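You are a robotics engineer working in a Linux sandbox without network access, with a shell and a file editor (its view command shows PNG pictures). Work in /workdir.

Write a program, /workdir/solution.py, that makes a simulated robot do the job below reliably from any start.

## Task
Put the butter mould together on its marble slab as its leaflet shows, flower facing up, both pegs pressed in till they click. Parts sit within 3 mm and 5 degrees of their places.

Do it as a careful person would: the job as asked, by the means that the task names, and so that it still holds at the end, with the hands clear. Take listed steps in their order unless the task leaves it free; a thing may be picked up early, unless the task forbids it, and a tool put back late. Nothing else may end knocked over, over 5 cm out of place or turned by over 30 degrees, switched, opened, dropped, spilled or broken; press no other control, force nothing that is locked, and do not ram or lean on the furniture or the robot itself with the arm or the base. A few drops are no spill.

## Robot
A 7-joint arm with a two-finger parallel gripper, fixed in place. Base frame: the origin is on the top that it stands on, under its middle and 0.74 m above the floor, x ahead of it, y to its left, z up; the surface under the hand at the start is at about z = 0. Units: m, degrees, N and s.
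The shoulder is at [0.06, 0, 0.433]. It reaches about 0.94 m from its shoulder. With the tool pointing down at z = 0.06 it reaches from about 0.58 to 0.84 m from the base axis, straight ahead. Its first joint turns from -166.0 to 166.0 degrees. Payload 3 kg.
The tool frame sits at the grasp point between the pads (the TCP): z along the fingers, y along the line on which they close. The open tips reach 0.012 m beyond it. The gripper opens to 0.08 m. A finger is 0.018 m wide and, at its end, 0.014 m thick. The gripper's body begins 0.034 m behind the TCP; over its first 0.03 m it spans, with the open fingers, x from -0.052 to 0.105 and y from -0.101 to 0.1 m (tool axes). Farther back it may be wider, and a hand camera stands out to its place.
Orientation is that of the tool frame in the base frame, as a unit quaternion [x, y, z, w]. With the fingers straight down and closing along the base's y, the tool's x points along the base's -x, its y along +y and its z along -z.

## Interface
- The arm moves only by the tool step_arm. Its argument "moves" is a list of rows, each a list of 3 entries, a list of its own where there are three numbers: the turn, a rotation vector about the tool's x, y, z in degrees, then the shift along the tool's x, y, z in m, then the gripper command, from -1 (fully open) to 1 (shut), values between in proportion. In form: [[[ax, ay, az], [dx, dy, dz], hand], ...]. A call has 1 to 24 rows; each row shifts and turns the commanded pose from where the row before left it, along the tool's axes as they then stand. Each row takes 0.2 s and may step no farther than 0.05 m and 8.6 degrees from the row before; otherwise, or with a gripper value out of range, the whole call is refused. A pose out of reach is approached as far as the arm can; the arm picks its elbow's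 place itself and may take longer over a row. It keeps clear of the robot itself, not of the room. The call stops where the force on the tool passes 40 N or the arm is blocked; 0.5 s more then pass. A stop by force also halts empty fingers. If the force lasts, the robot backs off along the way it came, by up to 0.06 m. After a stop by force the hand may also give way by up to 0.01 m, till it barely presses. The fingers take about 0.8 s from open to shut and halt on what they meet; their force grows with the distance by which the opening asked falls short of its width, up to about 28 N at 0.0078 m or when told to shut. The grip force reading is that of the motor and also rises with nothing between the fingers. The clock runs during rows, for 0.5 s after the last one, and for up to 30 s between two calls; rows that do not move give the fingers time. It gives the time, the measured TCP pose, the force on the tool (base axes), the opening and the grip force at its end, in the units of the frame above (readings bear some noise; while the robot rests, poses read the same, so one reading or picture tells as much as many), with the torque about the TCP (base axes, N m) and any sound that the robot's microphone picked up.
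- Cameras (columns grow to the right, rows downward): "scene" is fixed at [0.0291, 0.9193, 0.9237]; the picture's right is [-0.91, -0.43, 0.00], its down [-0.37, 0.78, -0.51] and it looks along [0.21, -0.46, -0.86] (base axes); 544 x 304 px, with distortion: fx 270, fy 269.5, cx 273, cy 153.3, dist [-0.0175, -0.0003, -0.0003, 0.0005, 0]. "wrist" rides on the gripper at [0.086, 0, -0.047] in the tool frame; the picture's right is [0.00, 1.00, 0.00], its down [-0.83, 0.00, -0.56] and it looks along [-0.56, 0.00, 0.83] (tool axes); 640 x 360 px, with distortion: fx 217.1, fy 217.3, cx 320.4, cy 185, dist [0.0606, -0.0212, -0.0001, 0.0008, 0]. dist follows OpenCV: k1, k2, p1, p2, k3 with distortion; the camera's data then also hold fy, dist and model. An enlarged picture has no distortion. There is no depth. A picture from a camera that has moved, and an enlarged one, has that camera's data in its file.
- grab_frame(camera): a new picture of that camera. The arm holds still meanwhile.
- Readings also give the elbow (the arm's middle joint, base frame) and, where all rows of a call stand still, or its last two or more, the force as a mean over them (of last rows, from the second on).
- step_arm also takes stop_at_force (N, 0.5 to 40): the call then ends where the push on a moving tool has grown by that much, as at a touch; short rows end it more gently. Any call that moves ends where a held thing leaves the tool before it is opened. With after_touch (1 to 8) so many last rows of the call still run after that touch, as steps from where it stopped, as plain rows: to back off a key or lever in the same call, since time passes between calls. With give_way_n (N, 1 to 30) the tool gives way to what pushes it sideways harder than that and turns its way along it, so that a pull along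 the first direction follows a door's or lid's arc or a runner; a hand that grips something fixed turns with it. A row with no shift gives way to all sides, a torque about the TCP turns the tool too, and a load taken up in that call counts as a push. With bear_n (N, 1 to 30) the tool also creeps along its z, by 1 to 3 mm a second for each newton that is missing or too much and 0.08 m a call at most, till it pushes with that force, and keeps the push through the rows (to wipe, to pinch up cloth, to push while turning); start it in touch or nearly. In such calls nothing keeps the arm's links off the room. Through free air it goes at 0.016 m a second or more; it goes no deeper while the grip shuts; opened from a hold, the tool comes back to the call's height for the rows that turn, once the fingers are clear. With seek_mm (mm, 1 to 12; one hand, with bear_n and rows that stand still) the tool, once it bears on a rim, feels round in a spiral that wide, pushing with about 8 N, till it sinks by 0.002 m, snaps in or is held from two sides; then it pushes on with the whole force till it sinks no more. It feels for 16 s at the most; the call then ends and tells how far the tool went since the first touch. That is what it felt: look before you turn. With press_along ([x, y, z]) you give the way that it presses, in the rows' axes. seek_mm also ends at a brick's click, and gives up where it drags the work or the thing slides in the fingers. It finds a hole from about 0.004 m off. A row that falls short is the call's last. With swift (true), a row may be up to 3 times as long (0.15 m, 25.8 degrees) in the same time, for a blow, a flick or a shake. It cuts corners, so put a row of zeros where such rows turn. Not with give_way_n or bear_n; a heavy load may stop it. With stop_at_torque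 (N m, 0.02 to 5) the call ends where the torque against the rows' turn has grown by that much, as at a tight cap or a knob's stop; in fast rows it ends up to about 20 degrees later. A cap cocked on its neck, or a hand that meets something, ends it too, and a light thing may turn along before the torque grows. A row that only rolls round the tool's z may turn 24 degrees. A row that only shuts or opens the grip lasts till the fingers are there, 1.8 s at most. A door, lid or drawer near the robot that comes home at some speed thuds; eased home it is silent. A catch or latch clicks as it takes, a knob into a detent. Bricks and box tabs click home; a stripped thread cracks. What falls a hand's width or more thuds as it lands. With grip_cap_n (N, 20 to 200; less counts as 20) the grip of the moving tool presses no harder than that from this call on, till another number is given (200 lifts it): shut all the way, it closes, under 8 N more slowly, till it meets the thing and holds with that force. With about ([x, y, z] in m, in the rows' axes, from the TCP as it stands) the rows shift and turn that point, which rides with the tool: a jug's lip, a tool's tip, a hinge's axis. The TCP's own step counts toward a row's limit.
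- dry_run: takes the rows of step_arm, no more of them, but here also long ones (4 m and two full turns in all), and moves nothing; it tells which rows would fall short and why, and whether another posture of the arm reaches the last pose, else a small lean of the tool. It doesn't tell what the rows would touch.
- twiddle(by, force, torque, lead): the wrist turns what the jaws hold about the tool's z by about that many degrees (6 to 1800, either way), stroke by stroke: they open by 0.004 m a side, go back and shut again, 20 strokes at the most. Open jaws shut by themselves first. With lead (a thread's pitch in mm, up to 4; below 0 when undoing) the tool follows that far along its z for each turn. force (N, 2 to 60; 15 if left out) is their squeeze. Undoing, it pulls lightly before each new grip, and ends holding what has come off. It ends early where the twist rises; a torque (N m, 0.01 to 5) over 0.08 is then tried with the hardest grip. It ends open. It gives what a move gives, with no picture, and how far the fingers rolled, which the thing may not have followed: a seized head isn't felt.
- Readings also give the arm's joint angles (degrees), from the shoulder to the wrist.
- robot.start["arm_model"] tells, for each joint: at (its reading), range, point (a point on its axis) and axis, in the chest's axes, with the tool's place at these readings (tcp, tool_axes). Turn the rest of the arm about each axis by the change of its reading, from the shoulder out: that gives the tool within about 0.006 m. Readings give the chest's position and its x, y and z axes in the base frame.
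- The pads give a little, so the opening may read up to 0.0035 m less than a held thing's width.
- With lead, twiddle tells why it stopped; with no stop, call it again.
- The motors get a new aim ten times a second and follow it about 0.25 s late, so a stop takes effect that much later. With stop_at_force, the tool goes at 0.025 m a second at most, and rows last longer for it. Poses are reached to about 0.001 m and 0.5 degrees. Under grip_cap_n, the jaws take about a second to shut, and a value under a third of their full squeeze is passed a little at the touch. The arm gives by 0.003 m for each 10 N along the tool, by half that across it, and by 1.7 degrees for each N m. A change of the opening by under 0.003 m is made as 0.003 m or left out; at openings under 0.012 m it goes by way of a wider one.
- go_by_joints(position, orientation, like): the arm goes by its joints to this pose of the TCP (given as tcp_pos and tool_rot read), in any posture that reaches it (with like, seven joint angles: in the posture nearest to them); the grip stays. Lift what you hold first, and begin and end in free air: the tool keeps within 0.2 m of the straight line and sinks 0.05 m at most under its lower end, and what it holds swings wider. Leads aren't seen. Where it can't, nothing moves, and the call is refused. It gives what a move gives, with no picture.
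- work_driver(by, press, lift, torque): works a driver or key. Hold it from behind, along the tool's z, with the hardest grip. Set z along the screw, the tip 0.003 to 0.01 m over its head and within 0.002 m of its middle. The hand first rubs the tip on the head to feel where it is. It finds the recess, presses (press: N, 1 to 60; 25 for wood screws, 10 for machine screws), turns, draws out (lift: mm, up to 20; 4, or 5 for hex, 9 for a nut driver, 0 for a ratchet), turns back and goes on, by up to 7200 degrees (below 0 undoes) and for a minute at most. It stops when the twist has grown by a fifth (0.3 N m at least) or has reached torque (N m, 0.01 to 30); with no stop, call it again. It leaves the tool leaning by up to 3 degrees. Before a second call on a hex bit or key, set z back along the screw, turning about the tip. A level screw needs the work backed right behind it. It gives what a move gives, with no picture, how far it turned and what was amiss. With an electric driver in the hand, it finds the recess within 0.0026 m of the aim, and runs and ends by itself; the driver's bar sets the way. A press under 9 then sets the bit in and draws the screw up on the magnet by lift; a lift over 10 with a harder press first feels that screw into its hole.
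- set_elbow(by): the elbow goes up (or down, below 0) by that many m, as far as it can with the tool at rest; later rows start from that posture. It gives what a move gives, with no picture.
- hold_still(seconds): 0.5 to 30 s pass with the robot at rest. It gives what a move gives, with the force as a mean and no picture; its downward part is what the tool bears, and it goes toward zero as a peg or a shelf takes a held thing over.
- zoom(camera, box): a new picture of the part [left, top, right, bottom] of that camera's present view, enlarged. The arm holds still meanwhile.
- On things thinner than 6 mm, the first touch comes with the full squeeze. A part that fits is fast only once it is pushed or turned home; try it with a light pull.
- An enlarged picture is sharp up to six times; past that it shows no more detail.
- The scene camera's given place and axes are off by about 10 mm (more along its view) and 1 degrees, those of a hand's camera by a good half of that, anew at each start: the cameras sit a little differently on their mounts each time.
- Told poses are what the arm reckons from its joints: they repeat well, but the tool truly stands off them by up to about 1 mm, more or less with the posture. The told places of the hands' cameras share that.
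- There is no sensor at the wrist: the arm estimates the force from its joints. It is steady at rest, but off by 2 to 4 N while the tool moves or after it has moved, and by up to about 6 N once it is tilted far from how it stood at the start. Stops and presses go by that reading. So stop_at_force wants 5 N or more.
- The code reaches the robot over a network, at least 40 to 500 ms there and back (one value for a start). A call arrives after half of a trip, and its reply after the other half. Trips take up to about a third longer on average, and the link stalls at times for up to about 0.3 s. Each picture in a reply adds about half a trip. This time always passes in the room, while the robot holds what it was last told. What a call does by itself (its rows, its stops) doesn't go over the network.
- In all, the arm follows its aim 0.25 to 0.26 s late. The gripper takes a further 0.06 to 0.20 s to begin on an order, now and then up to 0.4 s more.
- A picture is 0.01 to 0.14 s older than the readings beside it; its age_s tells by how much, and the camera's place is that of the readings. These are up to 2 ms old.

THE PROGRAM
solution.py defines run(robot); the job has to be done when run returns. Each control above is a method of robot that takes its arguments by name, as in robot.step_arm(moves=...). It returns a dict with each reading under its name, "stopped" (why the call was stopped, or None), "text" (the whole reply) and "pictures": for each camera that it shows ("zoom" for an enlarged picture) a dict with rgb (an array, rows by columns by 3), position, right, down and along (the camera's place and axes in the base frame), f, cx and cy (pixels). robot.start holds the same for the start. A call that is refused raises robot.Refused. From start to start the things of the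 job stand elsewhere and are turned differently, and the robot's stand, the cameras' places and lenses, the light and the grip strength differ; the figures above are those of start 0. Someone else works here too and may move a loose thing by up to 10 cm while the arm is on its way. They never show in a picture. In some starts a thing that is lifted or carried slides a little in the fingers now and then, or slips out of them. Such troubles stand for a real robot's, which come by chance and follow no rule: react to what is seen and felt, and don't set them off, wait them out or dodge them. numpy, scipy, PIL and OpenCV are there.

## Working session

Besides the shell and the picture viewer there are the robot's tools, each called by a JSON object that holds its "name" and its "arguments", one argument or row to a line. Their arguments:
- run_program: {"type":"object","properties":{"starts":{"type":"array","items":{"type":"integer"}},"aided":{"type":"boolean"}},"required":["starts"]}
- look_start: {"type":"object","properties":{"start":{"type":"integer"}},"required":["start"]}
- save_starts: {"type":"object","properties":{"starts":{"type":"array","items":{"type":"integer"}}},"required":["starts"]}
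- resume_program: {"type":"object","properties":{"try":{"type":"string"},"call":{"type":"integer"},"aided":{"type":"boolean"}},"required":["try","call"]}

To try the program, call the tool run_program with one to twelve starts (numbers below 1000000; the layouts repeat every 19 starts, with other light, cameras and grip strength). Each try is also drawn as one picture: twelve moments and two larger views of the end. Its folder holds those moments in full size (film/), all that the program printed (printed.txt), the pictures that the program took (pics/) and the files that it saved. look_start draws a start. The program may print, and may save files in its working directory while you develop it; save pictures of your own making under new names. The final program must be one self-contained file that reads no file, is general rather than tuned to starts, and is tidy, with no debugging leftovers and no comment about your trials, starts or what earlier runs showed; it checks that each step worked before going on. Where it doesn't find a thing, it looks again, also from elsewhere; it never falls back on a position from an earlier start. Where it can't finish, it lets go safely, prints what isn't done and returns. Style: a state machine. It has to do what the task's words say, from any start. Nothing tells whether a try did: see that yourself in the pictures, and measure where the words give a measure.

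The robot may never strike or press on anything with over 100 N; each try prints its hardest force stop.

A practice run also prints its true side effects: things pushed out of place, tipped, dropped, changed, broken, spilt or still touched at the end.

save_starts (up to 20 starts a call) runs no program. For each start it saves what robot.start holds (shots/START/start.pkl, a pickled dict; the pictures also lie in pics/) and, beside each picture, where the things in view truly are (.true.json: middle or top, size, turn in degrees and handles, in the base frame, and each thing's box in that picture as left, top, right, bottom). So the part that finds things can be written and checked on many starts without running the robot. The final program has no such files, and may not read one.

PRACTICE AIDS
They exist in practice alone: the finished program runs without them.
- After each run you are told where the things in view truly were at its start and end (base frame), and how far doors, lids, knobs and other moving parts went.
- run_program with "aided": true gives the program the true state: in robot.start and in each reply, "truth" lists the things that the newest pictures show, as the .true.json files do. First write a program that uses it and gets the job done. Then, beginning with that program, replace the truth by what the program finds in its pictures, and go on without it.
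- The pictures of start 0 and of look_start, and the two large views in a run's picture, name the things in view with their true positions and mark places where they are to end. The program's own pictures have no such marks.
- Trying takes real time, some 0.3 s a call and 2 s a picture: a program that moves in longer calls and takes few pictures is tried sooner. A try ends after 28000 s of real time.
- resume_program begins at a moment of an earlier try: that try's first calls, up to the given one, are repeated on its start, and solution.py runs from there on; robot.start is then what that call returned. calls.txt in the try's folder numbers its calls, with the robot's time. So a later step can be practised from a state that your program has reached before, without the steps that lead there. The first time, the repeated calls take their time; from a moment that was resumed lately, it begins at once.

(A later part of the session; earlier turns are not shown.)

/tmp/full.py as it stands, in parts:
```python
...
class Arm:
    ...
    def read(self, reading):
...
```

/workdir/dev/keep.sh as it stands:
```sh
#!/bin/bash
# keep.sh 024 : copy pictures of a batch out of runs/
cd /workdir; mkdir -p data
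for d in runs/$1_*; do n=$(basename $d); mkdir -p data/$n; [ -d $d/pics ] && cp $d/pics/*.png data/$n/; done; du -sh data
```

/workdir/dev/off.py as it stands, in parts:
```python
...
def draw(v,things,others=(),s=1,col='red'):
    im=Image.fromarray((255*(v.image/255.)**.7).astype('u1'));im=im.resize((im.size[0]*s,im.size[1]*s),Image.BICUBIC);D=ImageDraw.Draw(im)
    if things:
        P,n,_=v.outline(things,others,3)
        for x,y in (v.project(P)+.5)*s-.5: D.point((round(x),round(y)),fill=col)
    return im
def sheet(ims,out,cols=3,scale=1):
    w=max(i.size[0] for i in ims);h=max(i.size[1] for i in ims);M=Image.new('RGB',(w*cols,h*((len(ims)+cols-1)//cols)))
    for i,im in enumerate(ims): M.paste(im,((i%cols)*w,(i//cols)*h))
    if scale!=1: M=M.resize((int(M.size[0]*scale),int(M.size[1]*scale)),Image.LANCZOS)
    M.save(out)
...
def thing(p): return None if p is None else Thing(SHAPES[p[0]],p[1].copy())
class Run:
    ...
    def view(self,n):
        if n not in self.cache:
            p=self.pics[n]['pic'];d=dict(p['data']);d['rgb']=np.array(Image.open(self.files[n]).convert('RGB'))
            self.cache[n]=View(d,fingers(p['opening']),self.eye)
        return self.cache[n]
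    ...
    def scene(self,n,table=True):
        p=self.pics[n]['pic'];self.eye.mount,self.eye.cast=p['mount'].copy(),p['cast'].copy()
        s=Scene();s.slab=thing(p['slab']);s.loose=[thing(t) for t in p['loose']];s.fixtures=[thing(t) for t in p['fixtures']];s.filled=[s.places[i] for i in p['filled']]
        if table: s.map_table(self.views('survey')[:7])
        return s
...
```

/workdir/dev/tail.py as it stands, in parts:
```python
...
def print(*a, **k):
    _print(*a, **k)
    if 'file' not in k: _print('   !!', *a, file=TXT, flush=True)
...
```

{"name": "run_program", "arguments": {
  "starts": [78,81,83,86,89,91,96,100,102,107,110],
  "aided": true
}}

```text
start 78: the program ran to its end; ended at 1096 s after 511 calls; force stops 1, the hardest at 40 N; side effects: none; picture: runs/035_start78/film.png
truly, at the start (base frame, m): grooved marble slab middle [0.31, 0.48, 0.012], turned -90.0 degrees; long mould board middle [0.297, 0.753, 0.047], turned -95.0 degrees; short mould board middle [0.242, 0.813, 0.043], turned -95.0 degrees; walnut yoke middle [0.27, 0.18, 0.022], turned -88.0 degrees; long mould board middle [0.357, 0.748, 0.047], turned 85.0 degrees; short mould board middle [0.232, 0.703, 0.043], turned -95.0 degrees; walnut yoke middle [0.271, 0.13, 0.022], turned -88.0 degrees; carved flower print middle [0.247, 0.277, 0.015], turned -88.0 degrees; butter plunger middle [0.342, 0.28, 0.054], turned -88.0 degrees; boxwood peg middle [0.36, 0.183, 0.06], turned -178.0 degrees; boxwood peg middle [0.361, 0.133, 0.06], turned -178.0 degrees; teal swim shorts middle [0.545, 0.029, 0.031], its own corners (two of the hem, then the upper outer ends) [[0.502, 0.061, 0.001], [0.532, -0.051, 0.001], [0.578, -0.013, 0.004], [0.599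, 0.022, 0.001]], the middle of its top edge [0.655, 0.006, 0.02], 24% lying open; butter mould leaflet middle [0.536, 0.474, 0.133], turned -91.0 degrees; mould parts board middle [0.298, 0.226, 0.017], turned -88.0 degrees
truly, at the end (base frame, m): grooved marble slab middle [0.31, 0.48, 0.012], turned -90.0 degrees; long mould board middle [0.276, 0.48, 0.055], turned -90.0 degrees; short mould board middle [0.31, 0.54, 0.059], turned 180.0 degrees; walnut yoke middle [0.311, 0.563, 0.086], turned -90.0 degrees; long mould board middle [0.344, 0.48, 0.055], turned 90.0 degrees; short mould board middle [0.31, 0.42, 0.059], turned -180.0 degrees; walnut yoke middle [0.311, 0.398, 0.086], turned -90.0 degrees; butter plunger middle [0.311, 0.481, 0.08], turned -90.0 degrees; boxwood peg middle [0.31, 0.398, 0.069], turned -168.0 degrees; boxwood peg middle [0.31, 0.562, 0.069], turned -160.0 degrees; butter mould leaflet middle [0.536, 0.474, 0.133], turned -91.0 degrees; mould parts board middle [0.298, 0.226, 0.017], turned -88.0 degrees; mould board rack middle [0.297, 0.753, 0.009], turned -95.0 degrees
truly, parts that move: brown carton front bottom flap turns from 90 (shut) to 0 (open) degrees: 0 at the start, 0 to 0 on the way, 0 at the end
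approach: the long board is not where it was
FORCED DROP short board 204.6 637.2 67.1 yaw 83.7 tilt 3.4
bring: forced
bring: the part slipped out of the fingers
bring: the part slipped out of the fingers
bring: the part slipped out of the fingers
bring: the part slipped out of the fingers
FORCED DROP plunger 335.0 285.9 48.0 yaw 95.6 tilt 2.4
bring: forced
calls 511 sim 1094.6 real 3986 cpu 275 MB 276 setbacks 7

start 81: the program ran to its end; ended at 971 s after 420 calls; force stops 1, the hardest at 40 N; side effects: none; picture: runs/035_start81/film.png
truly, at the start (base frame, m): grooved marble slab middle [0.292, 0.175, 0.012], turned -87.0 degrees; long mould board middle [0.298, 0.442, 0.047], turned -90.0 degrees; short mould board middle [0.238, 0.497, 0.043], turned -90.0 degrees; walnut yoke middle [0.28, -0.12, 0.022], turned -90.0 degrees; long mould board middle [0.358, 0.442, 0.047], turned 90.0 degrees; short mould board middle [0.238, 0.387, 0.043], turned -90.0 degrees; walnut yoke middle [0.28, -0.17, 0.022], turned -90.0 degrees; carved flower print middle [0.26, -0.023, 0.015], turned -90.0 degrees; butter plunger middle [0.355, -0.023, 0.054], turned -90.0 degrees; boxwood peg middle [0.37, -0.12, 0.06], turned 180.0 degrees; boxwood peg middle [0.37, -0.17, 0.06], turned 180.0 degrees; butter mould leaflet middle [0.544, 0.162, 0.133], turned -91.0 degrees; teal swim shorts middle [0.545, -0.271, 0.031], its own corners (two of the hem, then the upper outer ends) [[0.502, -0.239, 0.001], [0.531, -0.351, 0.001], [0.578, -0.313, 0.004], [0.599, -0.278, 0.001]], the middle of its top edge [0.655, -0.294, 0.02], 24% lying open; mould parts board middle [0.31, -0.075, 0.017], turned -90.0 degrees
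truly, at the end (base frame, m): grooved marble slab middle [0.292, 0.175, 0.012], turned -87.0 degrees; long mould board middle [0.257, 0.173, 0.055], turned -87.0 degrees; short mould board middle [0.288, 0.235, 0.059], turned -177.0 degrees; walnut yoke middle [0.296, 0.093, 0.086], turned -88.0 degrees; long mould board middle [0.325, 0.176, 0.055], turned 93.0 degrees; short mould board middle [0.294, 0.115, 0.059], turned -177.0 degrees; walnut yoke middle [0.288, 0.257, 0.086], turned -87.0 degrees; butter plunger middle [0.291, 0.176, 0.08], turned -87.0 degrees; boxwood peg middle [0.288, 0.257, 0.069], turned -160.0 degrees; boxwood peg middle [0.295, 0.093, 0.069], turned 113.0 degrees; butter mould leaflet middle [0.544, 0.162, 0.133], turned -91.0 degrees; mould board rack middle [0.298, 0.442, 0.009], turned -90.0 degrees; mould parts board middle [0.31, -0.075, 0.017], turned -90.0 degrees
FORCED DROP long board 303.0 460.8 66.5 yaw 99.0 tilt 3.0
bring: forced
FORCED DROP peg 356.6 -165.1 41.0 yaw -173.1 tilt 1.8
bring: forced
calls 420 sim 970.6 real 3702 cpu 303 MB 289 setbacks 4

start 83: the program ran to its end; ended at 777 s after 373 calls; force stops 0; side effects: none; picture: runs/035_start83/film.png
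truly, at the start (base frame, m): grooved marble slab middle [0.329, 0.185, 0.012], turned 90.0 degrees; long mould board middle [0.3, 0.461, 0.047], turned -93.0 degrees; short mould board middle [0.243, 0.519, 0.043], turned -93.0 degrees; walnut yoke middle [0.28, -0.12, 0.022], turned -90.0 degrees; long mould board middle [0.36, 0.458, 0.047], turned 87.0 degrees; short mould board middle [0.237, 0.409, 0.043], turned -93.0 degrees; walnut yoke middle [0.28, -0.17, 0.022], turned -90.0 degrees; carved flower print middle [0.26, -0.023, 0.015], turned -90.0 degrees; butter plunger middle [0.399, -0.033, 0.054], turned 92.0 degrees; boxwood peg middle [0.37, -0.12, 0.06], turned 180.0 degrees; boxwood peg middle [0.37, -0.17, 0.06], turned 180.0 degrees; butter mould leaflet middle [0.54, 0.18, 0.133], turned -90.0 degrees; mould board rack middle [0.3, 0.461, 0.009], turned -93.0 degrees
truly, at the end (base frame, m): grooved marble slab middle [0.329, 0.185, 0.012], turned 90.0 degrees; long mould board middle [0.295, 0.184, 0.055], turned -90.0 degrees; short mould board middle [0.329, 0.124, 0.059], turned 0.0 degrees; walnut yoke middle [0.33, 0.103, 0.086], turned -90.0 degrees; long mould board middle [0.363, 0.184, 0.055], turned 90.0 degrees; short mould board middle [0.329, 0.244, 0.059], turned -180.0 degrees; walnut yoke middle [0.329, 0.266, 0.086], turned -90.0 degrees; butter plunger middle [0.329, 0.183, 0.08], turned 90.0 degrees; boxwood peg middle [0.33, 0.103, 0.069], turned -130.0 degrees; boxwood peg middle [0.329, 0.267, 0.069], turned -162.0 degrees; butter mould leaflet middle [0.54, 0.18, 0.133], turned -90.0 degrees; mould board rack middle [0.3, 0.461, 0.009], turned -93.0 degrees; mould parts board middle [0.31, -0.075, 0.017], turned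 -90.0 degrees
FORCED DROP short board 239.8 516.7 91.6 yaw 86.9 tilt 5.0
bring: forced
FORCED DROP plunger 411.3 17.4 66.7 yaw 95.4 tilt 5.4
bring: forced
calls 373 sim 776.5 real 3016 cpu 215 MB 284 setbacks 2

start 86: the program ran to its end; ended at 1003 s after 474 calls; force stops 1, the hardest at 40 N; side effects: none; picture: runs/035_start86/film.png
truly, at the start (base frame, m): grooved marble slab middle [0.365, -0.05, 0.012], turned -138.0 degrees; long mould board middle [0.558, 0.15, 0.047], turned -138.0 degrees; short mould board middle [0.559, 0.231, 0.043], turned -138.0 degrees; walnut yoke middle [0.148, -0.247, 0.022], turned -135.0 degrees; long mould board middle [0.598, 0.105, 0.047], turned 42.0 degrees; short mould board middle [0.477, 0.158, 0.043], turned -138.0 degrees; walnut yoke middle [0.113, -0.283, 0.022], turned -135.0 degrees; carved flower print middle [0.203, -0.165, 0.015], turned -135.0 degrees; butter plunger middle [0.27, -0.232, 0.054], turned -135.0 degrees; boxwood peg middle [0.212, -0.311, 0.06], turned 135.0 degrees; boxwood peg middle [0.177, -0.346, 0.06], turned 135.0 degrees; butter mould leaflet middle [0.548, -0.214, 0.133], turned -135.0 degrees; mould parts board middle [0.202, -0.237, 0.017], turned -135.0 degrees
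truly, at the end (base frame, m): grooved marble slab middle [0.365, -0.05, 0.012], turned -138.0 degrees; long mould board middle [0.342, -0.025, 0.055], turned -138.0 degrees; short mould board middle [0.32, -0.091, 0.059], turned 132.0 degrees; walnut yoke middle [0.304, -0.105, 0.086], turned -138.0 degrees; long mould board middle [0.388, -0.076, 0.055], turned 42.0 degrees; short mould board middle [0.41, -0.01, 0.059], turned -48.0 degrees; walnut yoke middle [0.426, 0.005, 0.086], turned -138.0 degrees; butter plunger middle [0.365, -0.05, 0.08], turned -138.0 degrees; boxwood peg middle [0.426, 0.005, 0.069], turned 150.0 degrees; boxwood peg middle [0.304, -0.105, 0.069], turned 145.0 degrees; butter mould leaflet middle [0.548, -0.214, 0.133], turned -135.0 degrees; mould parts board middle [0.202, -0.237, 0.017], turned -135.0 degrees; mould board rack middle [0.558, 0.15, 0.009], turned -138.0 degrees
FORCED DROP long board 554.2 106.8 61.2 yaw 50.5 tilt 5.5
bring: forced
approach: the long board is not where it was
FORCED DROP yoke 141.8 -242.0 33.9 yaw 139.2 tilt 14.8
bring: forced
inspect: a plunger is not in its place
calls 474 sim 1002.2 real 3901 cpu 317 MB 282 setbacks 6

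start 89: the program ran to its end; ended at 1437 s after 546 calls; force stops 8, the hardest at 51 N; side effects: none; picture: runs/035_start89/film.png
truly, at the start (base frame, m): grooved marble slab middle [0.314, -0.124, 0.012], turned -137.0 degrees; long mould board middle [0.491, 0.053, 0.047], turned -135.0 degrees; short mould board middle [0.488, 0.134, 0.043], turned -135.0 degrees; walnut yoke middle [0.078, -0.318, 0.022], turned -135.0 degrees; long mould board middle [0.534, 0.011, 0.047], turned 45.0 degrees; short mould board middle [0.41, 0.057, 0.043], turned -135.0 degrees; walnut yoke middle [0.031, -0.381, 0.018], turned -22.0 degrees; carved flower print middle [0.132, -0.235, 0.015], turned -135.0 degrees; butter plunger middle [0.199, -0.303, 0.054], turned -135.0 degrees; boxwood peg middle [0.141, -0.382, 0.06], turned 135.0 degrees; boxwood peg middle [0.106, -0.417, 0.06], turned 135.0 degrees; mould board rack middle [0.491, 0.053, 0.009], turned -135.0 degrees; butter mould leaflet middle [0.42, -0.34, 0.133], turned -137.0 degrees
truly, at the end (base frame, m): grooved marble slab middle [0.314, -0.124, 0.012], turned -137.0 degrees; long mould board middle [0.291, -0.098, 0.055], turned -137.0 degrees; short mould board middle [0.358, -0.082, 0.059], turned 133.0 degrees; walnut yoke middle [0.255, -0.18, 0.086], turned 43.0 degrees; long mould board middle [0.338, -0.148, 0.055], turned 43.0 degrees; short mould board middle [0.271, -0.164, 0.059], turned -47.0 degrees; walnut yoke middle [0.374, -0.067, 0.086], turned 43.0 degrees; carved flower print middle [0.315, -0.124, 0.027], turned 43.0 degrees; butter plunger middle [0.199, -0.303, 0.054], turned -135.0 degrees; boxwood peg middle [0.141, -0.382, 0.06], turned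 135.0 degrees; boxwood peg middle [0.382, -0.028, 0.027], turned 160.0 degrees; mould board rack middle [0.491, 0.053, 0.009], turned -135.0 degrees; yellow t-shirt middle [0.804, 0.029, 0.032], its own corners (two of the hem, then the upper outer ends) [[0.745, 0.082, 0.001], [0.802, 0.037, 0.001], [0.77, -0.075, 0.001], [0.82, 0.122, 0.001]], the middle of its top edge [0.848, -0.046, 0.005], 20% lying open; butter mould leaflet middle [0.42, -0.34, 0.133], turned -137.0 degrees
bring: the part slipped out of the fingers
FORCED DROP yoke 117.9 -286.1 89.8 yaw 134.6 tilt 5.8
bring: forced
bring: the part slipped out of the fingers
approach: the arm was stopped on its way
approach: the arm was stopped on its way
approach: the arm was stopped on its way
approach: the arm was stopped on its way
approach: the arm was stopped on its way
approach: the arm was stopped on its way
approach: the arm was stopped on its way
approach: the arm was stopped on its way
inspect: a short board is not in its place
not done: a short board is not in its place
not done: a yoke is not in its place
not done: a yoke is not in its place
not done: a peg is not in its place
not done: a peg is not in its place
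not done: a plunger is not in its place
calls 546 sim 1435.9 real 5225 cpu 794 MB 307 setbacks 33

start 91: the program ran to its end; ended at 730 s after 356 calls; force stops 0; side effects: none; picture: runs/035_start91/film.png
truly, at the start (base frame, m): grooved marble slab middle [0.293, -0.131, 0.012], turned 133.0 degrees; long mould board middle [0.502, 0.085, 0.047], turned -145.0 degrees; short mould board middle [0.512, 0.166, 0.043], turned -145.0 degrees; walnut yoke middle [0.078, -0.318, 0.022], turned -135.0 degrees; long mould board middle [0.536, 0.036, 0.047], turned 35.0 degrees; short mould board middle [0.422, 0.103, 0.043], turned -145.0 degrees; walnut yoke middle [0.042, -0.354, 0.022], turned -135.0 degrees; carved flower print middle [0.132, -0.235, 0.015], turned -135.0 degrees; butter plunger middle [0.24, -0.278, 0.054], turned 163.0 degrees; boxwood peg middle [0.141, -0.382, 0.06], turned 135.0 degrees; boxwood peg middle [0.106, -0.417, 0.06], turned 135.0 degrees; mould board rack middle [0.502, 0.085, 0.009], turned -145.0 degrees; yellow t-shirt middle [0.804, 0.029, 0.032], its own corners (two of the hem, then the upper outer ends) [[0.745, 0.082, 0.001], [0.802, 0.037, 0.001], [0.77, -0.075, 0.001], [0.82, 0.122, 0.001]], the middle of its top edge [0.848, -0.046, 0.005], 20% lying open; butter mould leaflet middle [0.474, -0.29, 0.133], turned -135.0 degrees
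truly, at the end (base frame, m): grooved marble slab middle [0.293, -0.131, 0.012], turned 133.0 degrees; long mould board middle [0.268, -0.155, 0.055], turned -47.0 degrees; short mould board middle [0.334, -0.176, 0.059], turned -137.0 degrees; walnut yoke middle [0.237, -0.071, 0.086], turned 133.0 degrees; long mould board middle [0.318, -0.108, 0.055], turned 133.0 degrees; short mould board middle [0.251, -0.088, 0.059], turned -137.0 degrees; walnut yoke middle [0.349, -0.191, 0.086], turned -47.0 degrees; butter plunger middle [0.294, -0.132, 0.08], turned 133.0 degrees; boxwood peg middle [0.349, -0.191, 0.069], turned 118.0 degrees; boxwood peg middle [0.223, -0.056, 0.071], turned 177.0 degrees; butter mould leaflet middle [0.474, -0.29, 0.133], turned -135.0 degrees; mould parts board middle [0.131, -0.308, 0.017], turned -135.0 degrees; mould board rack middle [0.501, 0.085, 0.009], turned -145.0 degrees
FORCED DROP flower print 130.9 -236.2 47.8 yaw 44.7 tilt 0.5
bring: forced
FORCED DROP long board 511.2 134.1 68.4 yaw 31.4 tilt 6.3
bring: forced
calls 356 sim 729.1 real 2840 cpu 241 MB 286 setbacks 3

start 96: the program ran to its end; ended at 1301 s after 637 calls; force stops 2, the hardest at 40 N; side effects: none; picture: runs/035_start96/film.png
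truly, at the start (base frame, m): grooved marble slab middle [0.253, 0.133, 0.012], turned -87.0 degrees; long mould board middle [0.242, 0.397, 0.047], turned -92.0 degrees; short mould board middle [0.184, 0.453, 0.043], turned -92.0 degrees; walnut yoke middle [0.219, -0.163, 0.022], turned -90.0 degrees; long mould board middle [0.302, 0.395, 0.047], turned 88.0 degrees; short mould board middle [0.181, 0.343, 0.043], turned -92.0 degrees; walnut yoke middle [0.219, -0.213, 0.022], turned -90.0 degrees; carved flower print middle [0.199, -0.066, 0.015], turned -90.0 degrees; butter plunger middle [0.294, -0.066, 0.054], turned -90.0 degrees; boxwood peg middle [0.309, -0.163, 0.06], turned -180.0 degrees; boxwood peg middle [0.309, -0.213, 0.06], turned -180.0 degrees; mould board rack middle [0.242, 0.397, 0.009], turned -92.0 degrees; butter mould leaflet middle [0.486, 0.121, 0.133], turned -89.0 degrees; yellow t-shirt middle [0.498, 0.589, 0.032], its own corners (two of the hem, then the upper outer ends) [[0.419, 0.585, 0.001], [0.491, 0.593, 0.001], [0.547, 0.491, 0.001], [0.443, 0.666, 0.001]], the middle of its top edge [0.582, 0.567, 0.005], 20% lying open
truly, at the end (base frame, m): grooved marble slab middle [0.253, 0.133, 0.012], turned -87.0 degrees; long mould board middle [0.219, 0.131, 0.055], turned -87.0 degrees; short mould board middle [0.256, 0.073, 0.059], turned 3.0 degrees; walnut yoke middle [0.258, 0.051, 0.086], turned 93.0 degrees; long mould board middle [0.287, 0.135, 0.055], turned 94.0 degrees; short mould board middle [0.249, 0.192, 0.059], turned -177.0 degrees; walnut yoke middle [0.248, 0.215, 0.086], turned -87.0 degrees; carved flower print middle [0.252, 0.133, 0.027], turned -87.0 degrees; butter plunger middle [0.253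, 0.132, 0.08], turned 94.0 degrees; boxwood peg middle [0.248, 0.215, 0.069], turned -139.0 degrees; boxwood peg middle [0.258, 0.051, 0.069], turned -132.0 degrees; butter mould leaflet middle [0.486, 0.121, 0.133], turned -89.0 degrees; mould parts board middle [0.25, -0.117, 0.017], turned -90.0 degrees; mould board rack middle [0.242, 0.397, 0.009], turned -92.0 degrees
FORCED DROP short board 137.1 376.0 89.8 yaw 86.7 tilt 9.4
bring: forced
approach: the short board is not where it was
approach: the short board is not where it was
inspect: a long board is not in its place
approach: the long board is not where it was
FORCED DROP plunger 39.4 496.6 36.2 yaw -77.2 tilt 3.4
bring: forced
calls 637 sim 1300.1 real 4731 cpu 394 MB 289 setbacks 13

start 100: the program ran to its end; ended at 1027 s after 426 calls; force stops 0; side effects: none; picture: runs/035_start100/film.png
truly, at the start (base frame, m): grooved marble slab middle [0.292, 0.175, 0.012], turned -87.0 degrees; long mould board middle [0.298, 0.442, 0.047], turned -90.0 degrees; short mould board middle [0.238, 0.497, 0.043], turned -90.0 degrees; walnut yoke middle [0.28, -0.12, 0.022], turned -90.0 degrees; long mould board middle [0.358, 0.442, 0.047], turned 90.0 degrees; short mould board middle [0.238, 0.387, 0.043], turned -90.0 degrees; walnut yoke middle [0.28, -0.17, 0.022], turned -90.0 degrees; carved flower print middle [0.26, -0.023, 0.015], turned -90.0 degrees; butter plunger middle [0.355, -0.023, 0.054], turned -90.0 degrees; boxwood peg middle [0.37, -0.12, 0.06], turned 180.0 degrees; boxwood peg middle [0.37, -0.17, 0.06], turned 180.0 degrees; teal swim shorts middle [0.545, -0.271, 0.031], its own corners (two of the hem, then the upper outer ends) [[0.502, -0.239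, 0.001], [0.531, -0.351, 0.001], [0.578, -0.313, 0.004], [0.599, -0.278, 0.001]], the middle of its top edge [0.655, -0.294, 0.02], 24% lying open; mould parts board middle [0.31, -0.075, 0.017], turned -90.0 degrees; butter mould leaflet middle [0.544, 0.162, 0.133], turned -91.0 degrees
truly, at the end (base frame, m): grooved marble slab middle [0.292, 0.175, 0.012], turned -87.0 degrees; long mould board middle [0.257, 0.173, 0.055], turned -87.0 degrees; short mould board middle [0.288, 0.234, 0.059], turned -177.0 degrees; walnut yoke middle [0.295, 0.092, 0.086], turned 93.0 degrees; long mould board middle [0.325, 0.176, 0.055], turned 93.0 degrees; short mould board middle [0.294, 0.114, 0.059], turned -177.0 degrees; walnut yoke middle [0.288, 0.257, 0.086], turned -87.0 degrees; carved flower print middle [0.291, 0.175, 0.027], turned 93.0 degrees; butter plunger middle [0.038, 0.471, 0.046], turned 92.0 degrees; boxwood peg middle [0.404, -0.089, 0.012], turned -65.0 degrees; boxwood peg middle [0.288, 0.257, 0.069], turned -175.0 degrees; teal swim shorts middle [0.545, -0.271, 0.031], its own corners (two of the hem, then the upper outer ends) [[0.502, -0.239, 0.001], [0.531, -0.351, 0.001], [0.578, -0.313, 0.004], [0.599, -0.278, 0.001]], the middle of its top edge [0.655, -0.294, 0.02], 24% lying open; mould parts board middle [0.31, -0.075, 0.017], turned -90.0 degrees; butter mould leaflet middle [0.544, 0.162, 0.133], turned -91.0 degrees
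approach: the long board is not where it was
approach: the long board is not where it was
approach: the long board is not where it was
grip: the fingers did not close squarely on the yoke
FORCED DROP yoke 276.7 -138.4 72.7 yaw -179.9 tilt 90.2
bring: forced
FORCED DROP peg 346.8 -125.8 57.1 yaw -47.0 tilt 5.9
bring: forced
make_room: there is no way to take the peg
make_room: there is no way to take the peg
make_room: there is no way to take the peg
make_room: there is no way to take the peg
make_room: there is no way to take the peg
not done: a peg is not in its place
not done: a plunger is not in its place
calls 426 sim 1026.0 real 3693 cpu 450 MB 286 setbacks 33

start 102: the program ran to its end; ended at 666 s after 354 calls; force stops 0; side effects: none; picture: runs/035_start102/film.png
truly, at the start (base frame, m): grooved marble slab middle [0.329, 0.185, 0.012], turned 90.0 degrees; long mould board middle [0.3, 0.461, 0.047], turned -93.0 degrees; short mould board middle [0.243, 0.519, 0.043], turned -93.0 degrees; walnut yoke middle [0.28, -0.12, 0.022], turned -90.0 degrees; long mould board middle [0.36, 0.458, 0.047], turned 87.0 degrees; short mould board middle [0.237, 0.409, 0.043], turned -93.0 degrees; walnut yoke middle [0.28, -0.17, 0.022], turned -90.0 degrees; carved flower print middle [0.26, -0.023, 0.015], turned -90.0 degrees; butter plunger middle [0.399, -0.033, 0.054], turned 92.0 degrees; boxwood peg middle [0.37, -0.12, 0.06], turned 180.0 degrees; boxwood peg middle [0.37, -0.17, 0.06], turned 180.0 degrees; mould board rack middle [0.3, 0.461, 0.009], turned -93.0 degrees
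truly, at the end (base frame, m): grooved marble slab middle [0.329, 0.185, 0.012], turned 90.0 degrees; long mould board middle [0.295, 0.184, 0.055], turned -90.0 degrees; short mould board middle [0.329, 0.244, 0.059], turned -180.0 degrees; walnut yoke middle [0.329, 0.267, 0.086], turned -90.0 degrees; long mould board middle [0.363, 0.184, 0.055], turned 90.0 degrees; short mould board middle [0.329, 0.124, 0.059], turned -180.0 degrees; walnut yoke middle [0.33, 0.103, 0.086], turned 90.0 degrees; butter plunger middle [0.329, 0.184, 0.08], turned 90.0 degrees; boxwood peg middle [0.329, 0.267, 0.069], turned -173.0 degrees; boxwood peg middle [0.33, 0.103, 0.069], turned -110.0 degrees; butter mould leaflet middle [0.54, 0.18, 0.133], turned -90.0 degrees; mould parts board middle [0.309, -0.076, 0.017], turned -90.0 degrees; mould board rack middle [0.3, 0.461, 0.009], turned -93.0 degrees
FORCED DROP short board 192.6 395.8 43.4 yaw 82.7 tilt 7.2
bring: forced
FORCED DROP yoke 283.4 -199.2 39.8 yaw -6.6 tilt 2.2
bring: forced
calls 354 sim 665.5 real 2502 cpu 201 MB 289 setbacks 2

start 107: the program ran to its end; ended at 767 s after 349 calls; force stops 0; side effects: none; picture: runs/035_start107/film.png
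truly, at the start (base frame, m): grooved marble slab middle [0.311, 0.179, 0.012], turned -85.0 degrees; long mould board middle [0.312, 0.437, 0.047], turned -89.0 degrees; short mould board middle [0.251, 0.491, 0.043], turned -89.0 degrees; walnut yoke middle [0.28, -0.12, 0.022], turned -90.0 degrees; long mould board middle [0.372, 0.437, 0.047], turned 91.0 degrees; short mould board middle [0.253, 0.381, 0.043], turned -89.0 degrees; walnut yoke middle [0.28, -0.17, 0.022], turned -90.0 degrees; carved flower print middle [0.26, -0.023, 0.015], turned -90.0 degrees; butter plunger middle [0.399, -0.028, 0.054], turned -85.0 degrees; boxwood peg middle [0.37, -0.12, 0.06], turned 180.0 degrees; boxwood peg middle [0.37, -0.17, 0.06], turned 180.0 degrees; mould board rack middle [0.312, 0.437, 0.009], turned -89.0 degrees; butter mould leaflet middle [0.537, 0.275, 0.133], turned -89.0 degrees
truly, at the end (base frame, m): grooved marble slab middle [0.311, 0.179, 0.012], turned -85.0 degrees; long mould board middle [0.277, 0.176, 0.055], turned -86.0 degrees; short mould board middle [0.306, 0.239, 0.059], turned -175.0 degrees; walnut yoke middle [0.318, 0.098, 0.086], turned -86.0 degrees; long mould board middle [0.345, 0.182, 0.055], turned 94.0 degrees; short mould board middle [0.316, 0.119, 0.059], turned -175.0 degrees; walnut yoke middle [0.305, 0.261, 0.086], turned -85.0 degrees; butter plunger middle [0.31, 0.179, 0.08], turned -86.0 degrees; boxwood peg middle [0.318, 0.098, 0.069], turned 170.0 degrees; boxwood peg middle [0.305, 0.261, 0.069], turned 148.0 degrees; butter mould leaflet middle [0.537, 0.275, 0.133], turned -89.0 degrees; mould board rack middle [0.312, 0.436, 0.009], turned -89.0 degrees; mould parts board middle [0.31, -0.075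, 0.017], turned -90.0 degrees
FORCED DROP short board 305.8 394.5 38.8 yaw 88.1 tilt 4.1
bring: forced
FORCED DROP plunger 429.2 -89.9 68.2 yaw 96.7 tilt 3.2
bring: forced
calls 349 sim 766.7 real 2869 cpu 182 MB 284 setbacks 2

start 110: the program ran to its end; ended at 1036 s after 473 calls; force stops 0; side effects: none; picture: runs/035_start110/film.png
truly, at the start (base frame, m): grooved marble slab middle [0.293, -0.131, 0.012], turned 133.0 degrees; long mould board middle [0.502, 0.085, 0.047], turned -145.0 degrees; short mould board middle [0.512, 0.166, 0.043], turned -145.0 degrees; walnut yoke middle [0.078, -0.318, 0.022], turned -135.0 degrees; long mould board middle [0.536, 0.036, 0.047], turned 35.0 degrees; short mould board middle [0.422, 0.103, 0.043], turned -145.0 degrees; walnut yoke middle [0.042, -0.354, 0.022], turned -135.0 degrees; carved flower print middle [0.132, -0.235, 0.015], turned -135.0 degrees; butter plunger middle [0.24, -0.278, 0.054], turned 163.0 degrees; boxwood peg middle [0.141, -0.382, 0.06], turned 135.0 degrees; boxwood peg middle [0.106, -0.417, 0.06], turned 135.0 degrees; mould board rack middle [0.502, 0.085, 0.009], turned -145.0 degrees; yellow t-shirt middle [0.804, 0.029, 0.032], its own corners (two of the hem, then the upper outer ends) [[0.745, 0.082, 0.001], [0.802, 0.037, 0.001], [0.77, -0.075, 0.001], [0.82, 0.122, 0.001]], the middle of its top edge [0.848, -0.046, 0.005], 20% lying open
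truly, at the end (base frame, m): grooved marble slab middle [0.293, -0.131, 0.012], turned 133.0 degrees; long mould board middle [0.318, -0.108, 0.055], turned 133.0 degrees; short mould board middle [0.334, -0.175, 0.059], turned -137.0 degrees; walnut yoke middle [0.236, -0.072, 0.086], turned -47.0 degrees; long mould board middle [0.268, -0.154, 0.055], turned -47.0 degrees; short mould board middle [0.252, -0.088, 0.059], turned -138.0 degrees; walnut yoke middle [0.349, -0.191, 0.086], turned -47.0 degrees; butter plunger middle [0.292, -0.131, 0.08], turned 133.0 degrees; boxwood peg middle [0.237, -0.071, 0.069], turned -171.0 degrees; boxwood peg middle [0.349, -0.191, 0.069], turned -156.0 degrees; butter mould leaflet middle [0.474, -0.29, 0.133], turned -135.0 degrees; mould board rack middle [0.501, 0.085, 0.009], turned -145.0 degrees; mould parts board middle [0.131, -0.308, 0.017], turned -135.0 degrees
bring: the part slipped out of the fingers
FORCED DROP yoke 80.1 -321.9 41.5 yaw 143.3 tilt 2.5
bring: forced
bring: the part slipped out of the fingers
FORCED DROP peg 153.4 -388.5 53.1 yaw -92.1 tilt 7.8
bring: forced
bring: the part slipped out of the fingers
make_room: there is no way to take the peg
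calls 473 sim 1036.3 real 3948 cpu 459 MB 295 setbacks 14
```

```bash
cd /workdir; dev/keep.sh 035 >/dev/null 2>&1; grep -n "^PRESS\|^INSERT" runs/035_start91/log.txt | tail -6; awk '/^ALIGN/{c++} {a[NR]=$0} END{for(i=NR-95;i<=NR;i++) print a[i]}' runs/035_start91/log.txt | cut -c1-330 | grep -v "^   check"
```

```text
197:INSERT #230 t=486 real=1861
219:INSERT #254 t=549 real=2078
222:PRESS #258 t=563 real=2132
248:INSERT #313 t=648 real=2495
251:PRESS #317 t=662 real=2549
265:INSERT #346 t=709 real=2754
RELEASE #208 t=454 real=1746
VERIFY #210 t=458 real=1754
CHOOSE #211 t=458 real=1759
   plan yoke cost 6.0 hold [15.  0. 33.] tilt 10 w 18 drop 5.5 seat q [-98.  40.  -1. 161. -19. -28. -36.] [  8.  24.  -2. 158. 137.  -7.   6.]
APPROACH #211 t=458 real=1760
      yoke 77.2 -319.8 7.4 yaw 134.9 tilt 0.2 [err [-0.8 -1.8 -0.6] -0 truetilt 0]
GRIP #215 t=466 real=1779
   width 17.1 q [-96.  41.  -3. 161. -21. -29. -34.]
BRING #218 t=472 real=1791
ALIGN #225 t=482 real=1831
   #227 sup 0.85 0.74 d0.11 off [ 1.4  0.2 42.4] [ 0.2 -0.1 -0.1] hold [13.8  0.  33. ] 10.0 slab 291.5 -131.9 0.5 yaw 133.0 tilt 0.1 [err [-1.4 -1.1 -0.5] -0 truetilt 1] [err [-1.5 -0.9  0.5] -0 truetilt 0]
   #230 sup 0.91 0.77 d0.09 off [-0.3 -0.1 22.9] [ 0.   0.  -0.2] hold [13.7  0.1 32.9] 10.0 slab 291.8 -132.1 0.6 yaw 133.1 tilt 0.1 [err [-1.3 -0.6 -0.1] -0 truetilt 0] [err [-1.2 -1.2  0.6] 0 truetilt 0]
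INSERT #230 t=486 real=1861
   ends [ 0.3  0.2 -0.4] q [  9.  24.  -2. 158. 136.  -7.   8.]
RELEASE #231 t=491 real=1876
VERIFY #233 t=495 real=1885
CHOOSE #234 t=495 real=1889
   plan peg cost 2.3 hold [ 0.  0. 97.] tilt 0 w 20.5 drop 11 seat q [-77.  24.  -1. 154.  -0.   2.  10.] [-33.  16.   0. 163.   2.   1.  72.]
   (choose took 28 s cpu)
APPROACH #234 t=495 real=1921
      peg 140.6 -382.3 9.3 yaw -119.0 tilt 0.1 [err [-0.4 -0.4  1.8] 0 truetilt 0]
GRIP #239 t=532 real=2004
   width 19.4 q [-77.  23.  -1. 154.   2.   4.  10.]
BRING #243 t=540 real=2021
ALIGN #247 t=544 real=2039
   #250 sup 0.85 0.75 d0.12 off [ 1.1  0.7 97.3] [ 0.4 -0.4  0.2] hold [-0.5 -0.3 99. ] 0.6 slab 292.4 -132.7 0.7 yaw 133.1 tilt 0.1 [err [-1.2 -1.  -0.4] 0 truetilt 0] [err [-0.6 -1.6  0.7] 0 truetilt 0]
   #254 sup 0.84 0.76 d0.11 off [ 1.  -0.1 79.2] [-0.2 -0.3  0.1] hold [-0.5 -0.4 99.1] 0.6 slab 292.1 -132.9 0.6 yaw 133.1 tilt 0.2 [err [-1.8 -2.  -0.4] 0 truetilt 0] [err [-0.9 -1.9  0.6] 0 truetilt 0]
INSERT #254 t=549 real=2078
   ends [-1.6  1.3  0.4] q [-34.  16.   2. 162.   8.   2.  67.]
RELEASE #256 t=559 real=2119
PRESS #258 t=563 real=2132
   #262 step_arm stopped=stopped in row 24: the force on the tool changed by as much as was asked; the commanded pose now lies on the row's line, as far along as the tool got heard=snap f=[-1.7, -0.2, 7.9] tcp=[ 348.7 -192.3  133.3] w=0.0 q=[ -34.   14.   -0.  163.   -2.    3. -122.]
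CHOOSE #263 t=578 real=2188
   plan peg cost 5.2 hold [ 0.  0. 97.] tilt 40 w 20.5 drop 11 seat q [-87.  36.   0. 120.   8.  63.   6.] [-33.  14.   4. 164.  16.  41.   2.]
   (choose took 7 s cpu)
APPROACH #263 t=578 real=2198
      peg 103.4 -418.8 7.2 yaw 179.8 tilt 0.9 [err [-1.9 -1.4 -0.3] 0 truetilt 0]
GRIP #267 t=591 real=2233
   width 19.4 q [-83.  36.  -2. 120.   4.  64.   2.]
BRING #271 t=599 real=2253
ALIGN #276 t=604 real=2276
   #279 sup 0.78 0.78 d0.20 off [-0.3 -1.  99.2] [-0.4  0.2  0.2] hold [ 0.1  0.2 97. ] 39.4 slab 291.6 -132.1 -0.0 yaw 132.9 tilt 0.1 [err [-0.6 -1.  -0.2] 0 truetilt 1] [err [-1.4 -1.1 -0. ] -0 truetilt 0]
   #284 sup 0.80 0.78 d0.17 off [-50.3  -0.8  98.6] [-0.3  0.5  0.3] hold [ 0.1  0.2 97. ] 39.5 slab 291.9 -132.0 0.4 yaw 132.9 tilt 0.1 [err [-0.1 -0.8  0.5] 0 truetilt 1] [err [-1.1 -1.   0.4] -0 truetilt 0]
   #289 sup 0.81 0.79 d0.17 off [ 0.1 18.5 82.1] [11.  -0.3 -0.1] hold [ 0.1  0.2 97.2] 50.5 slab 291.9 -132.0 -0.9 yaw 132.9 tilt 0.2 [err [ 4.6 -6.6  0.7] 0 truetilt 0] [err [-1.1 -1.1 -0.9] -0 truetilt 0]
   (align took 4 s cpu)
CHOOSE #289 t=616 real=2343
   plan peg cost 4.3 hold [ 0.1  0.2 97.2] tilt 39 w 20.5 drop 11 seat q [-39.  -7.   8. 168.  13.  58.   6.] [-33.  20.   2. 157.  14.  53.   2.]
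   (choose took 7 s cpu)
BRING #289 t=616 real=2351
ALIGN #292 t=628 real=2386
   #295 sup 0.82 0.75 d0.17 off [-0.5 -0.  98.2] [ 0.2  0.2 -0. ] hold [ 0.1  0.3 96.9] 50.5 slab 291.2 -132.5 0.1 yaw 132.9 tilt 0.1 [err [ 4.7 -7.1 -1.1] 0 truetilt 11] [err [-1.8 -1.5  0.1] -0 truetilt 0]
   #300 sup 0.70 0.78 d0.18 off [-50.7  -0.6  98.9] [ 0.2  0.3 -0.2] hold [ 0.1  0.5 96.5] 50.6 slab 291.4 -132.4 0.0 yaw 132.9 tilt 0.1 [err [ 5.2 -7.3 -0.6] 0 truetilt 11] [err [-1.6 -1.4  0. ] -0 truetilt 0]
   #305 sup 0.66 0.72 d0.19 off [ 0.2 -0.  81. ] [ 0.4 -0.3 -0.1] hold [ 0.1  1.5 94.4] 51.1 slab 291.3 -132.4 0.4 yaw 132.8 tilt 0.2 [err [ 4.  -6.2  2. ] 0 truetilt 12] [err [-1.7 -1.4  0.4] -0 truetilt 0]
   #309 sup 0.56 0.75 d0.17 off [ 0.2  0.6 75.6] [-0.8  0.2 -0.1] hold [ 0.1 -0.2 97.7] 50.3 slab 291.3 -132.4 0.5 yaw 132.9 tilt 0.1 [err [ 5.3 -7.5 -1.4] 0 truetilt 12] [err [-1.7 -1.4  0.5] -0 truetilt 0]
   #313 sup 0.63 0.75 d0.18 off [ 0.1 -0.1 79.7] [ 0.1 -0.2 -0.1] hold [ 0.1 -0.  97.4] 50.3 slab 291.1 -132.3 0.4 yaw 132.9 tilt 0.1 [err [ 5.6 -7.  -1.3] 0 truetilt 11] [err [-1.8 -1.3  0.4] -0 truetilt 0]
   (align took 7 s cpu)
INSERT #313 t=648 real=2495
   ends [ 1.4  0.7 -0.7] q [-32.  20.   1. 157.  14.  53.   2.]
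RELEASE #315 t=658 real=2538
PRESS #317 t=662 real=2549
   #322 step_arm stopped=stopped in row 23: the force on the tool changed by as much as was asked; the commanded pose now lies on the row's line, as far along as the tool got heard=None f=[1.1, -1.3, 2.9] tcp=[233.5 -64.4 135.4] w=0.0 q=[ -37.   19.   -3.  158. -149.  -13. -176.]
CHOOSE #323 t=677 real=2603
   plan plunger cost 1.4 hold [ 0.  0. 80.] tilt 20 w 26 drop 0.0 seat q [-49.  24.  -8. 153. -57.  18. -14.] [-24.  14.  -5. 164.  -8.  22.  -4.]
APPROACH #323 t=677 real=2605
      plunger 239.1 -278.3 7.2 yaw -16.7 tilt 0.1 [err [-1.  -0.3 -0.8] 0 truetilt 0]
GRIP #328 t=686 real=2636
   width 24.7 q [-48.  24.  -9. 153. -56.  18. -14.]
BRING #331 t=692 real=2654
ALIGN #336 t=698 real=2684
   #338 sup 0.87 0.78 d0.15 off [-1.5 -0.6 89.9] [-0.2  0.2  0. ] hold [ 0.5  0.3 78.9] 19.6 slab 292.0 -132.3 -0.2 yaw 132.9 tilt 0.1 [err [-0.2 -0.9  0.7] -0 truetilt 0] [err [-1.  -1.3 -0.2] -0 truetilt 0]
   #342 sup 0.85 0.74 d0.20 off [ 23.  -44.3  88.9] [-0.3  0.4 -0.1] hold [ 0.6  0.4 78.7] 19.6 slab 292.4 -132.5 0.6 yaw 133.0 tilt 0.2 [err [-0.4 -0.6  0.5] -0 truetilt 0] [err [-0.7 -1.5  0.6] -0 truetilt 0]
   #346 sup 0.87 0.75 d0.13 off [-0.5 -0.  68.5] [-0.1  0.1 -0.1] hold [ 0.3  0.3 79.3] 19.4 slab 292.1 -132.0 -0.2 yaw 132.9 tilt 0.2 [err [-0.4 -1.2 -0.7] -0 truetilt 0] [err [-1.  -1.1 -0.2] -0 truetilt 0]
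   (align took 5 s cpu)
INSERT #346 t=709 real=2754
   ends [ 1.   0.4 -0.3] q [-27.  15.  -2. 163. -10.  22.  -3.]
RELEASE #347 t=717 real=2792
VERIFY #349 t=720 real=2803
CHOOSE #350 t=720 real=2807
INSPECT #350 t=720 real=2807
WIND_UP #356 t=729 real=2840
cost {'step_arm': [120, 1238, 468], 'go_by_joints': [88, 662, 261], 'grab_frame': [37, 119, 0], 'zoom': [81, 252, 0], 'dry_run': [30, 49, 0]}
```

View /workdir/runs/035_start91/film.png

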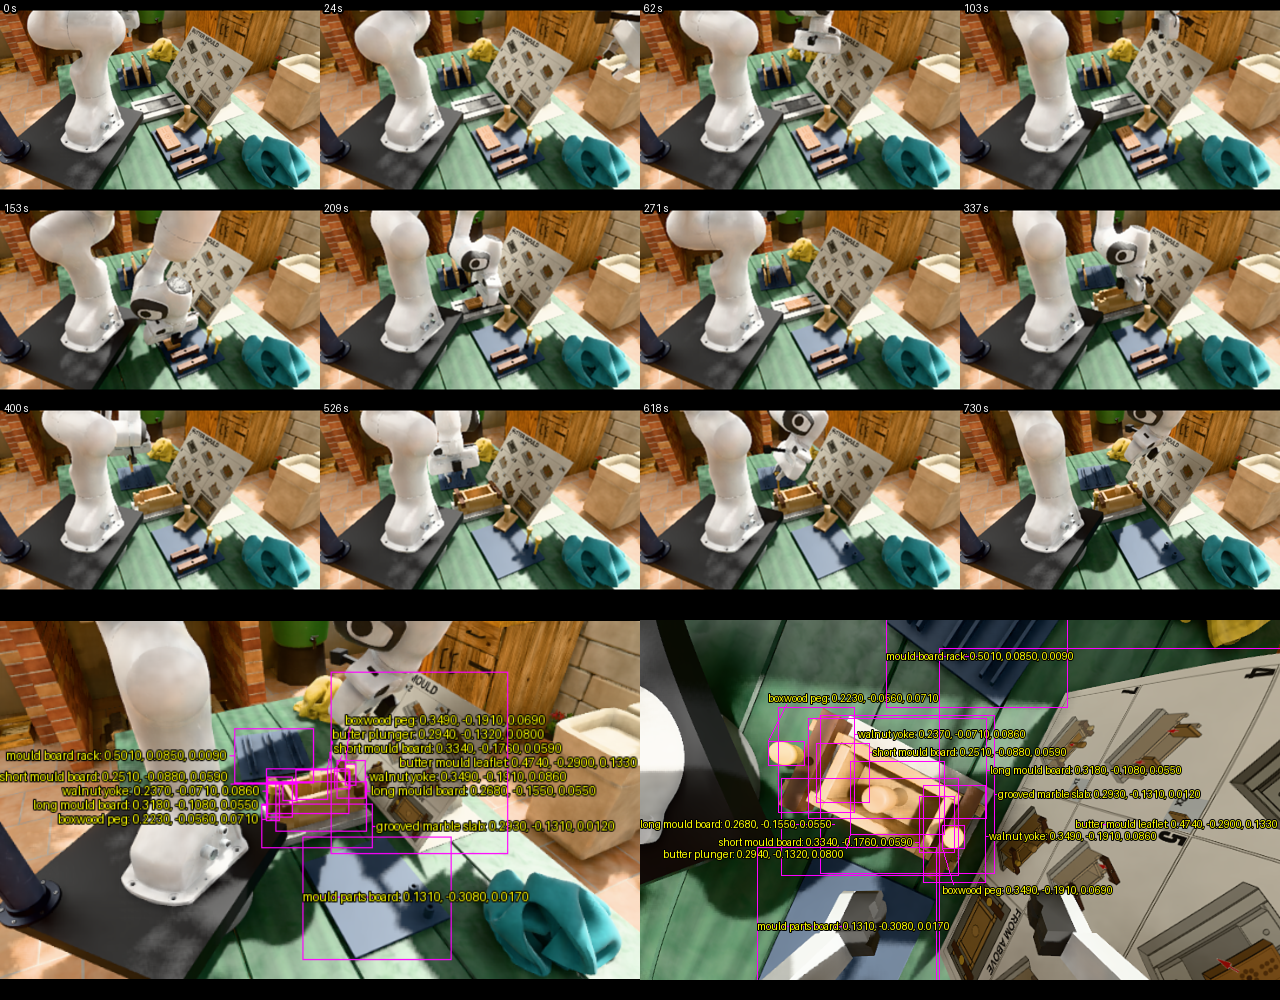

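```bash
cd /workdir; export OMP_NUM_THREADS=1; python - <<'E'
import glob,re
n=0
for f in sorted(glob.glob('runs/0[2-3]*/log.txt')):
    t=open(f).read()
    for m in re.finditer(r'^PRESS #(\d+).*?(?=^[A-Z_]+ #)',t,re.S|re.M):
        n+=1
        if 'heard=snap' not in m.group(0): print(f,m.group(1),re.findall(r'heard=(\S+).*?tcp=(\[.*?\])',m.group(0)),re.findall(r'!!.*',m.group(0)))
    for m in re.finditer(r'^(?!PRESS)([A-Z_]+) #(\d+).*?(?=^[A-Z_]+ #)',t,re.S|re.M):
        if 'heard=snap' in m.group(0): print('SNAP in',f,m.group(1),m.group(2))
print(n)
E
sed -n 60,100p dev/off.py; grep -l leaned dev/*.py
```

```text
runs/023_start6/log.txt 237 [('None', '[310.2 398.2 138.7]')] ["!! press  stopped in row 22: the force on the tool changed by as much as was asked; the commanded pose now lies on the row's line, as far along as the tool got [0.  0.6 5.4] [-1.1  0.1  0.1]", '!! press: the peg does not click']
runs/023_start6/log.txt 309 [('None', '[308.7 562.6 138.5]')] ["!! press  stopped in row 23: the force on the tool changed by as much as was asked; the commanded pose now lies on the row's line, as far along as the tool got [0.1 0.7 5.4] [-0.4  0.   0.3]", '!! press: the peg does not click']
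runs/025_start26/log.txt 225 [] ['!! press 0 [ -0.3  -0.3 -16.2]']
runs/028_start57/log.txt 277 [] ['!! press: something was still between the fingers']
runs/028_start57/log.txt 285 [('None', '[242.8 392.9 141. ]'), ('None', '[243.7 391.1 140.9]'), ('None', '[241.5 392.3 141. ]'), ('None', '[243.8 394.3 140.9]'), ('None', '[243.7 394.  141. ]')] ['!! press: the peg does not click']
runs/028_start61/log.txt 237 [] ['!! press: something was still between the fingers']
runs/028_start61/log.txt 246 [] ['!! press: the peg does not click']
runs/028_start61/log.txt 270 [] ['!! press: the peg does not click']
runs/028_start61/log.txt 293 [] ['!! press: the peg does not click']
runs/028_start61/log.txt 315 [] ['!! press: the peg does not click']
runs/028_start61/log.txt 338 [] ['!! press: the peg does not click']
runs/028_start61/log.txt 360 [] ['!! press: the peg does not click']
runs/028_start61/log.txt 382 [] ['!! press: the peg does not click']
runs/028_start61/log.txt 405 [] ['!! press: the peg does not click']
runs/035_start91/log.txt 317 [('None', '[233.5 -64.4 135.4]')] []
126
        F=sorted((f for f in glob.glob(self.dir.replace('/runs/','/data/')+'/*.png') if not os.path.basename(f).startswith('000')),key=lambda f:int(os.path.basename(f).split('_')[0]));F=F[len(F)-len(self.pics):];self.files=dict(zip(self.pics,F))
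        self.start=int(name.split('start')[1])
    def view(self,n):
        if n not in self.cache:
            p=self.pics[n]['pic'];d=dict(p['data']);d['rgb']=np.array(Image.open(self.files[n]).convert('RGB'))
            self.cache[n]=View(d,fingers(p['opening']),self.eye)
        return self.cache[n]
    def numbers(self,state=None,lo=0,hi=1e9): return [n for n,e in self.pics.items() if lo<=n<=hi and state in (None,e['pic']['state'])]
    def views(self,*a,**k): return [self.view(n) for n in self.numbers(*a,**k)]
    def scene(self,n,table=True):
        p=self.pics[n]['pic'];self.eye.mount,self.eye.cast=p['mount'].copy(),p['cast'].copy()
        s=Scene();s.slab=thing(p['slab']);s.loose=[thing(t) for t in p['loose']];s.fixtures=[thing(t) for t in p['fixtures']];s.filled=[s.places[i] for i in p['filled']]
        if table: s.map_table(self.views('survey')[:7])
        return s
    def truth(self,n):
        T=self.pics[n]['reply'].get('truth') or [];return truth_things(T if isinstance(T,list) else T['things'])
def err(t,T):
    c=[misfit(t.shape,t.pose,u.pose) for u in T if u.shape is t.shape]
    return '%.1f/%.1f'%min(c) if c else '?'
import io,zlib
CLASSES={c.__name__:c for c in (Thing,Scene,Eye,Boxes,Transfer,Goal)}
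def thaw(data):
    class U(pickle.Unpickler):
        def persistent_load(self,n): return SHAPES.get(n) or CLASSES[n]
    return U(io.BytesIO(zlib.decompress(data))).load()
def state(run,n):
    S=pickle.load(open(f'/workdir/runs/{run}/states.pkl','rb'));n=max(k for k in S if k<=n);a,b=thaw(S[n][1])
    j=Job.__new__(Job);vars(j).update(a);j.arm=Arm.__new__(Arm);vars(j.arm).update(b);return j
def calls(run): return {e['n']:e for e in pickle.load(open(f'/workdir/runs/{run}/log.pkl','rb'))}
def P(r,off=0):
    p=shift(*(np.multiply(r['tcp_pos'],1e3)+off));p[:3,:3]=Rotation.from_quat(r['tool_rot']).as_matrix();return p
```

```bash
cd /workdir/dev; export OMP_NUM_THREADS=1; cat > w14.py <<'E'
from off import *
name=sys.argv[1];R=Run(name);ims=[]
for n in map(int,sys.argv[2:]):
    s=R.scene(n,False);v=R.view(n);h=thing(R.pics[n]['pic']['held'][0])
    ims.append(draw(v,[h]))
sheet(ims,'/tmp/a.png',3,1)
E
python w14.py 035_start91 279 289 295 288 294 313
```

```text
(no output)
```

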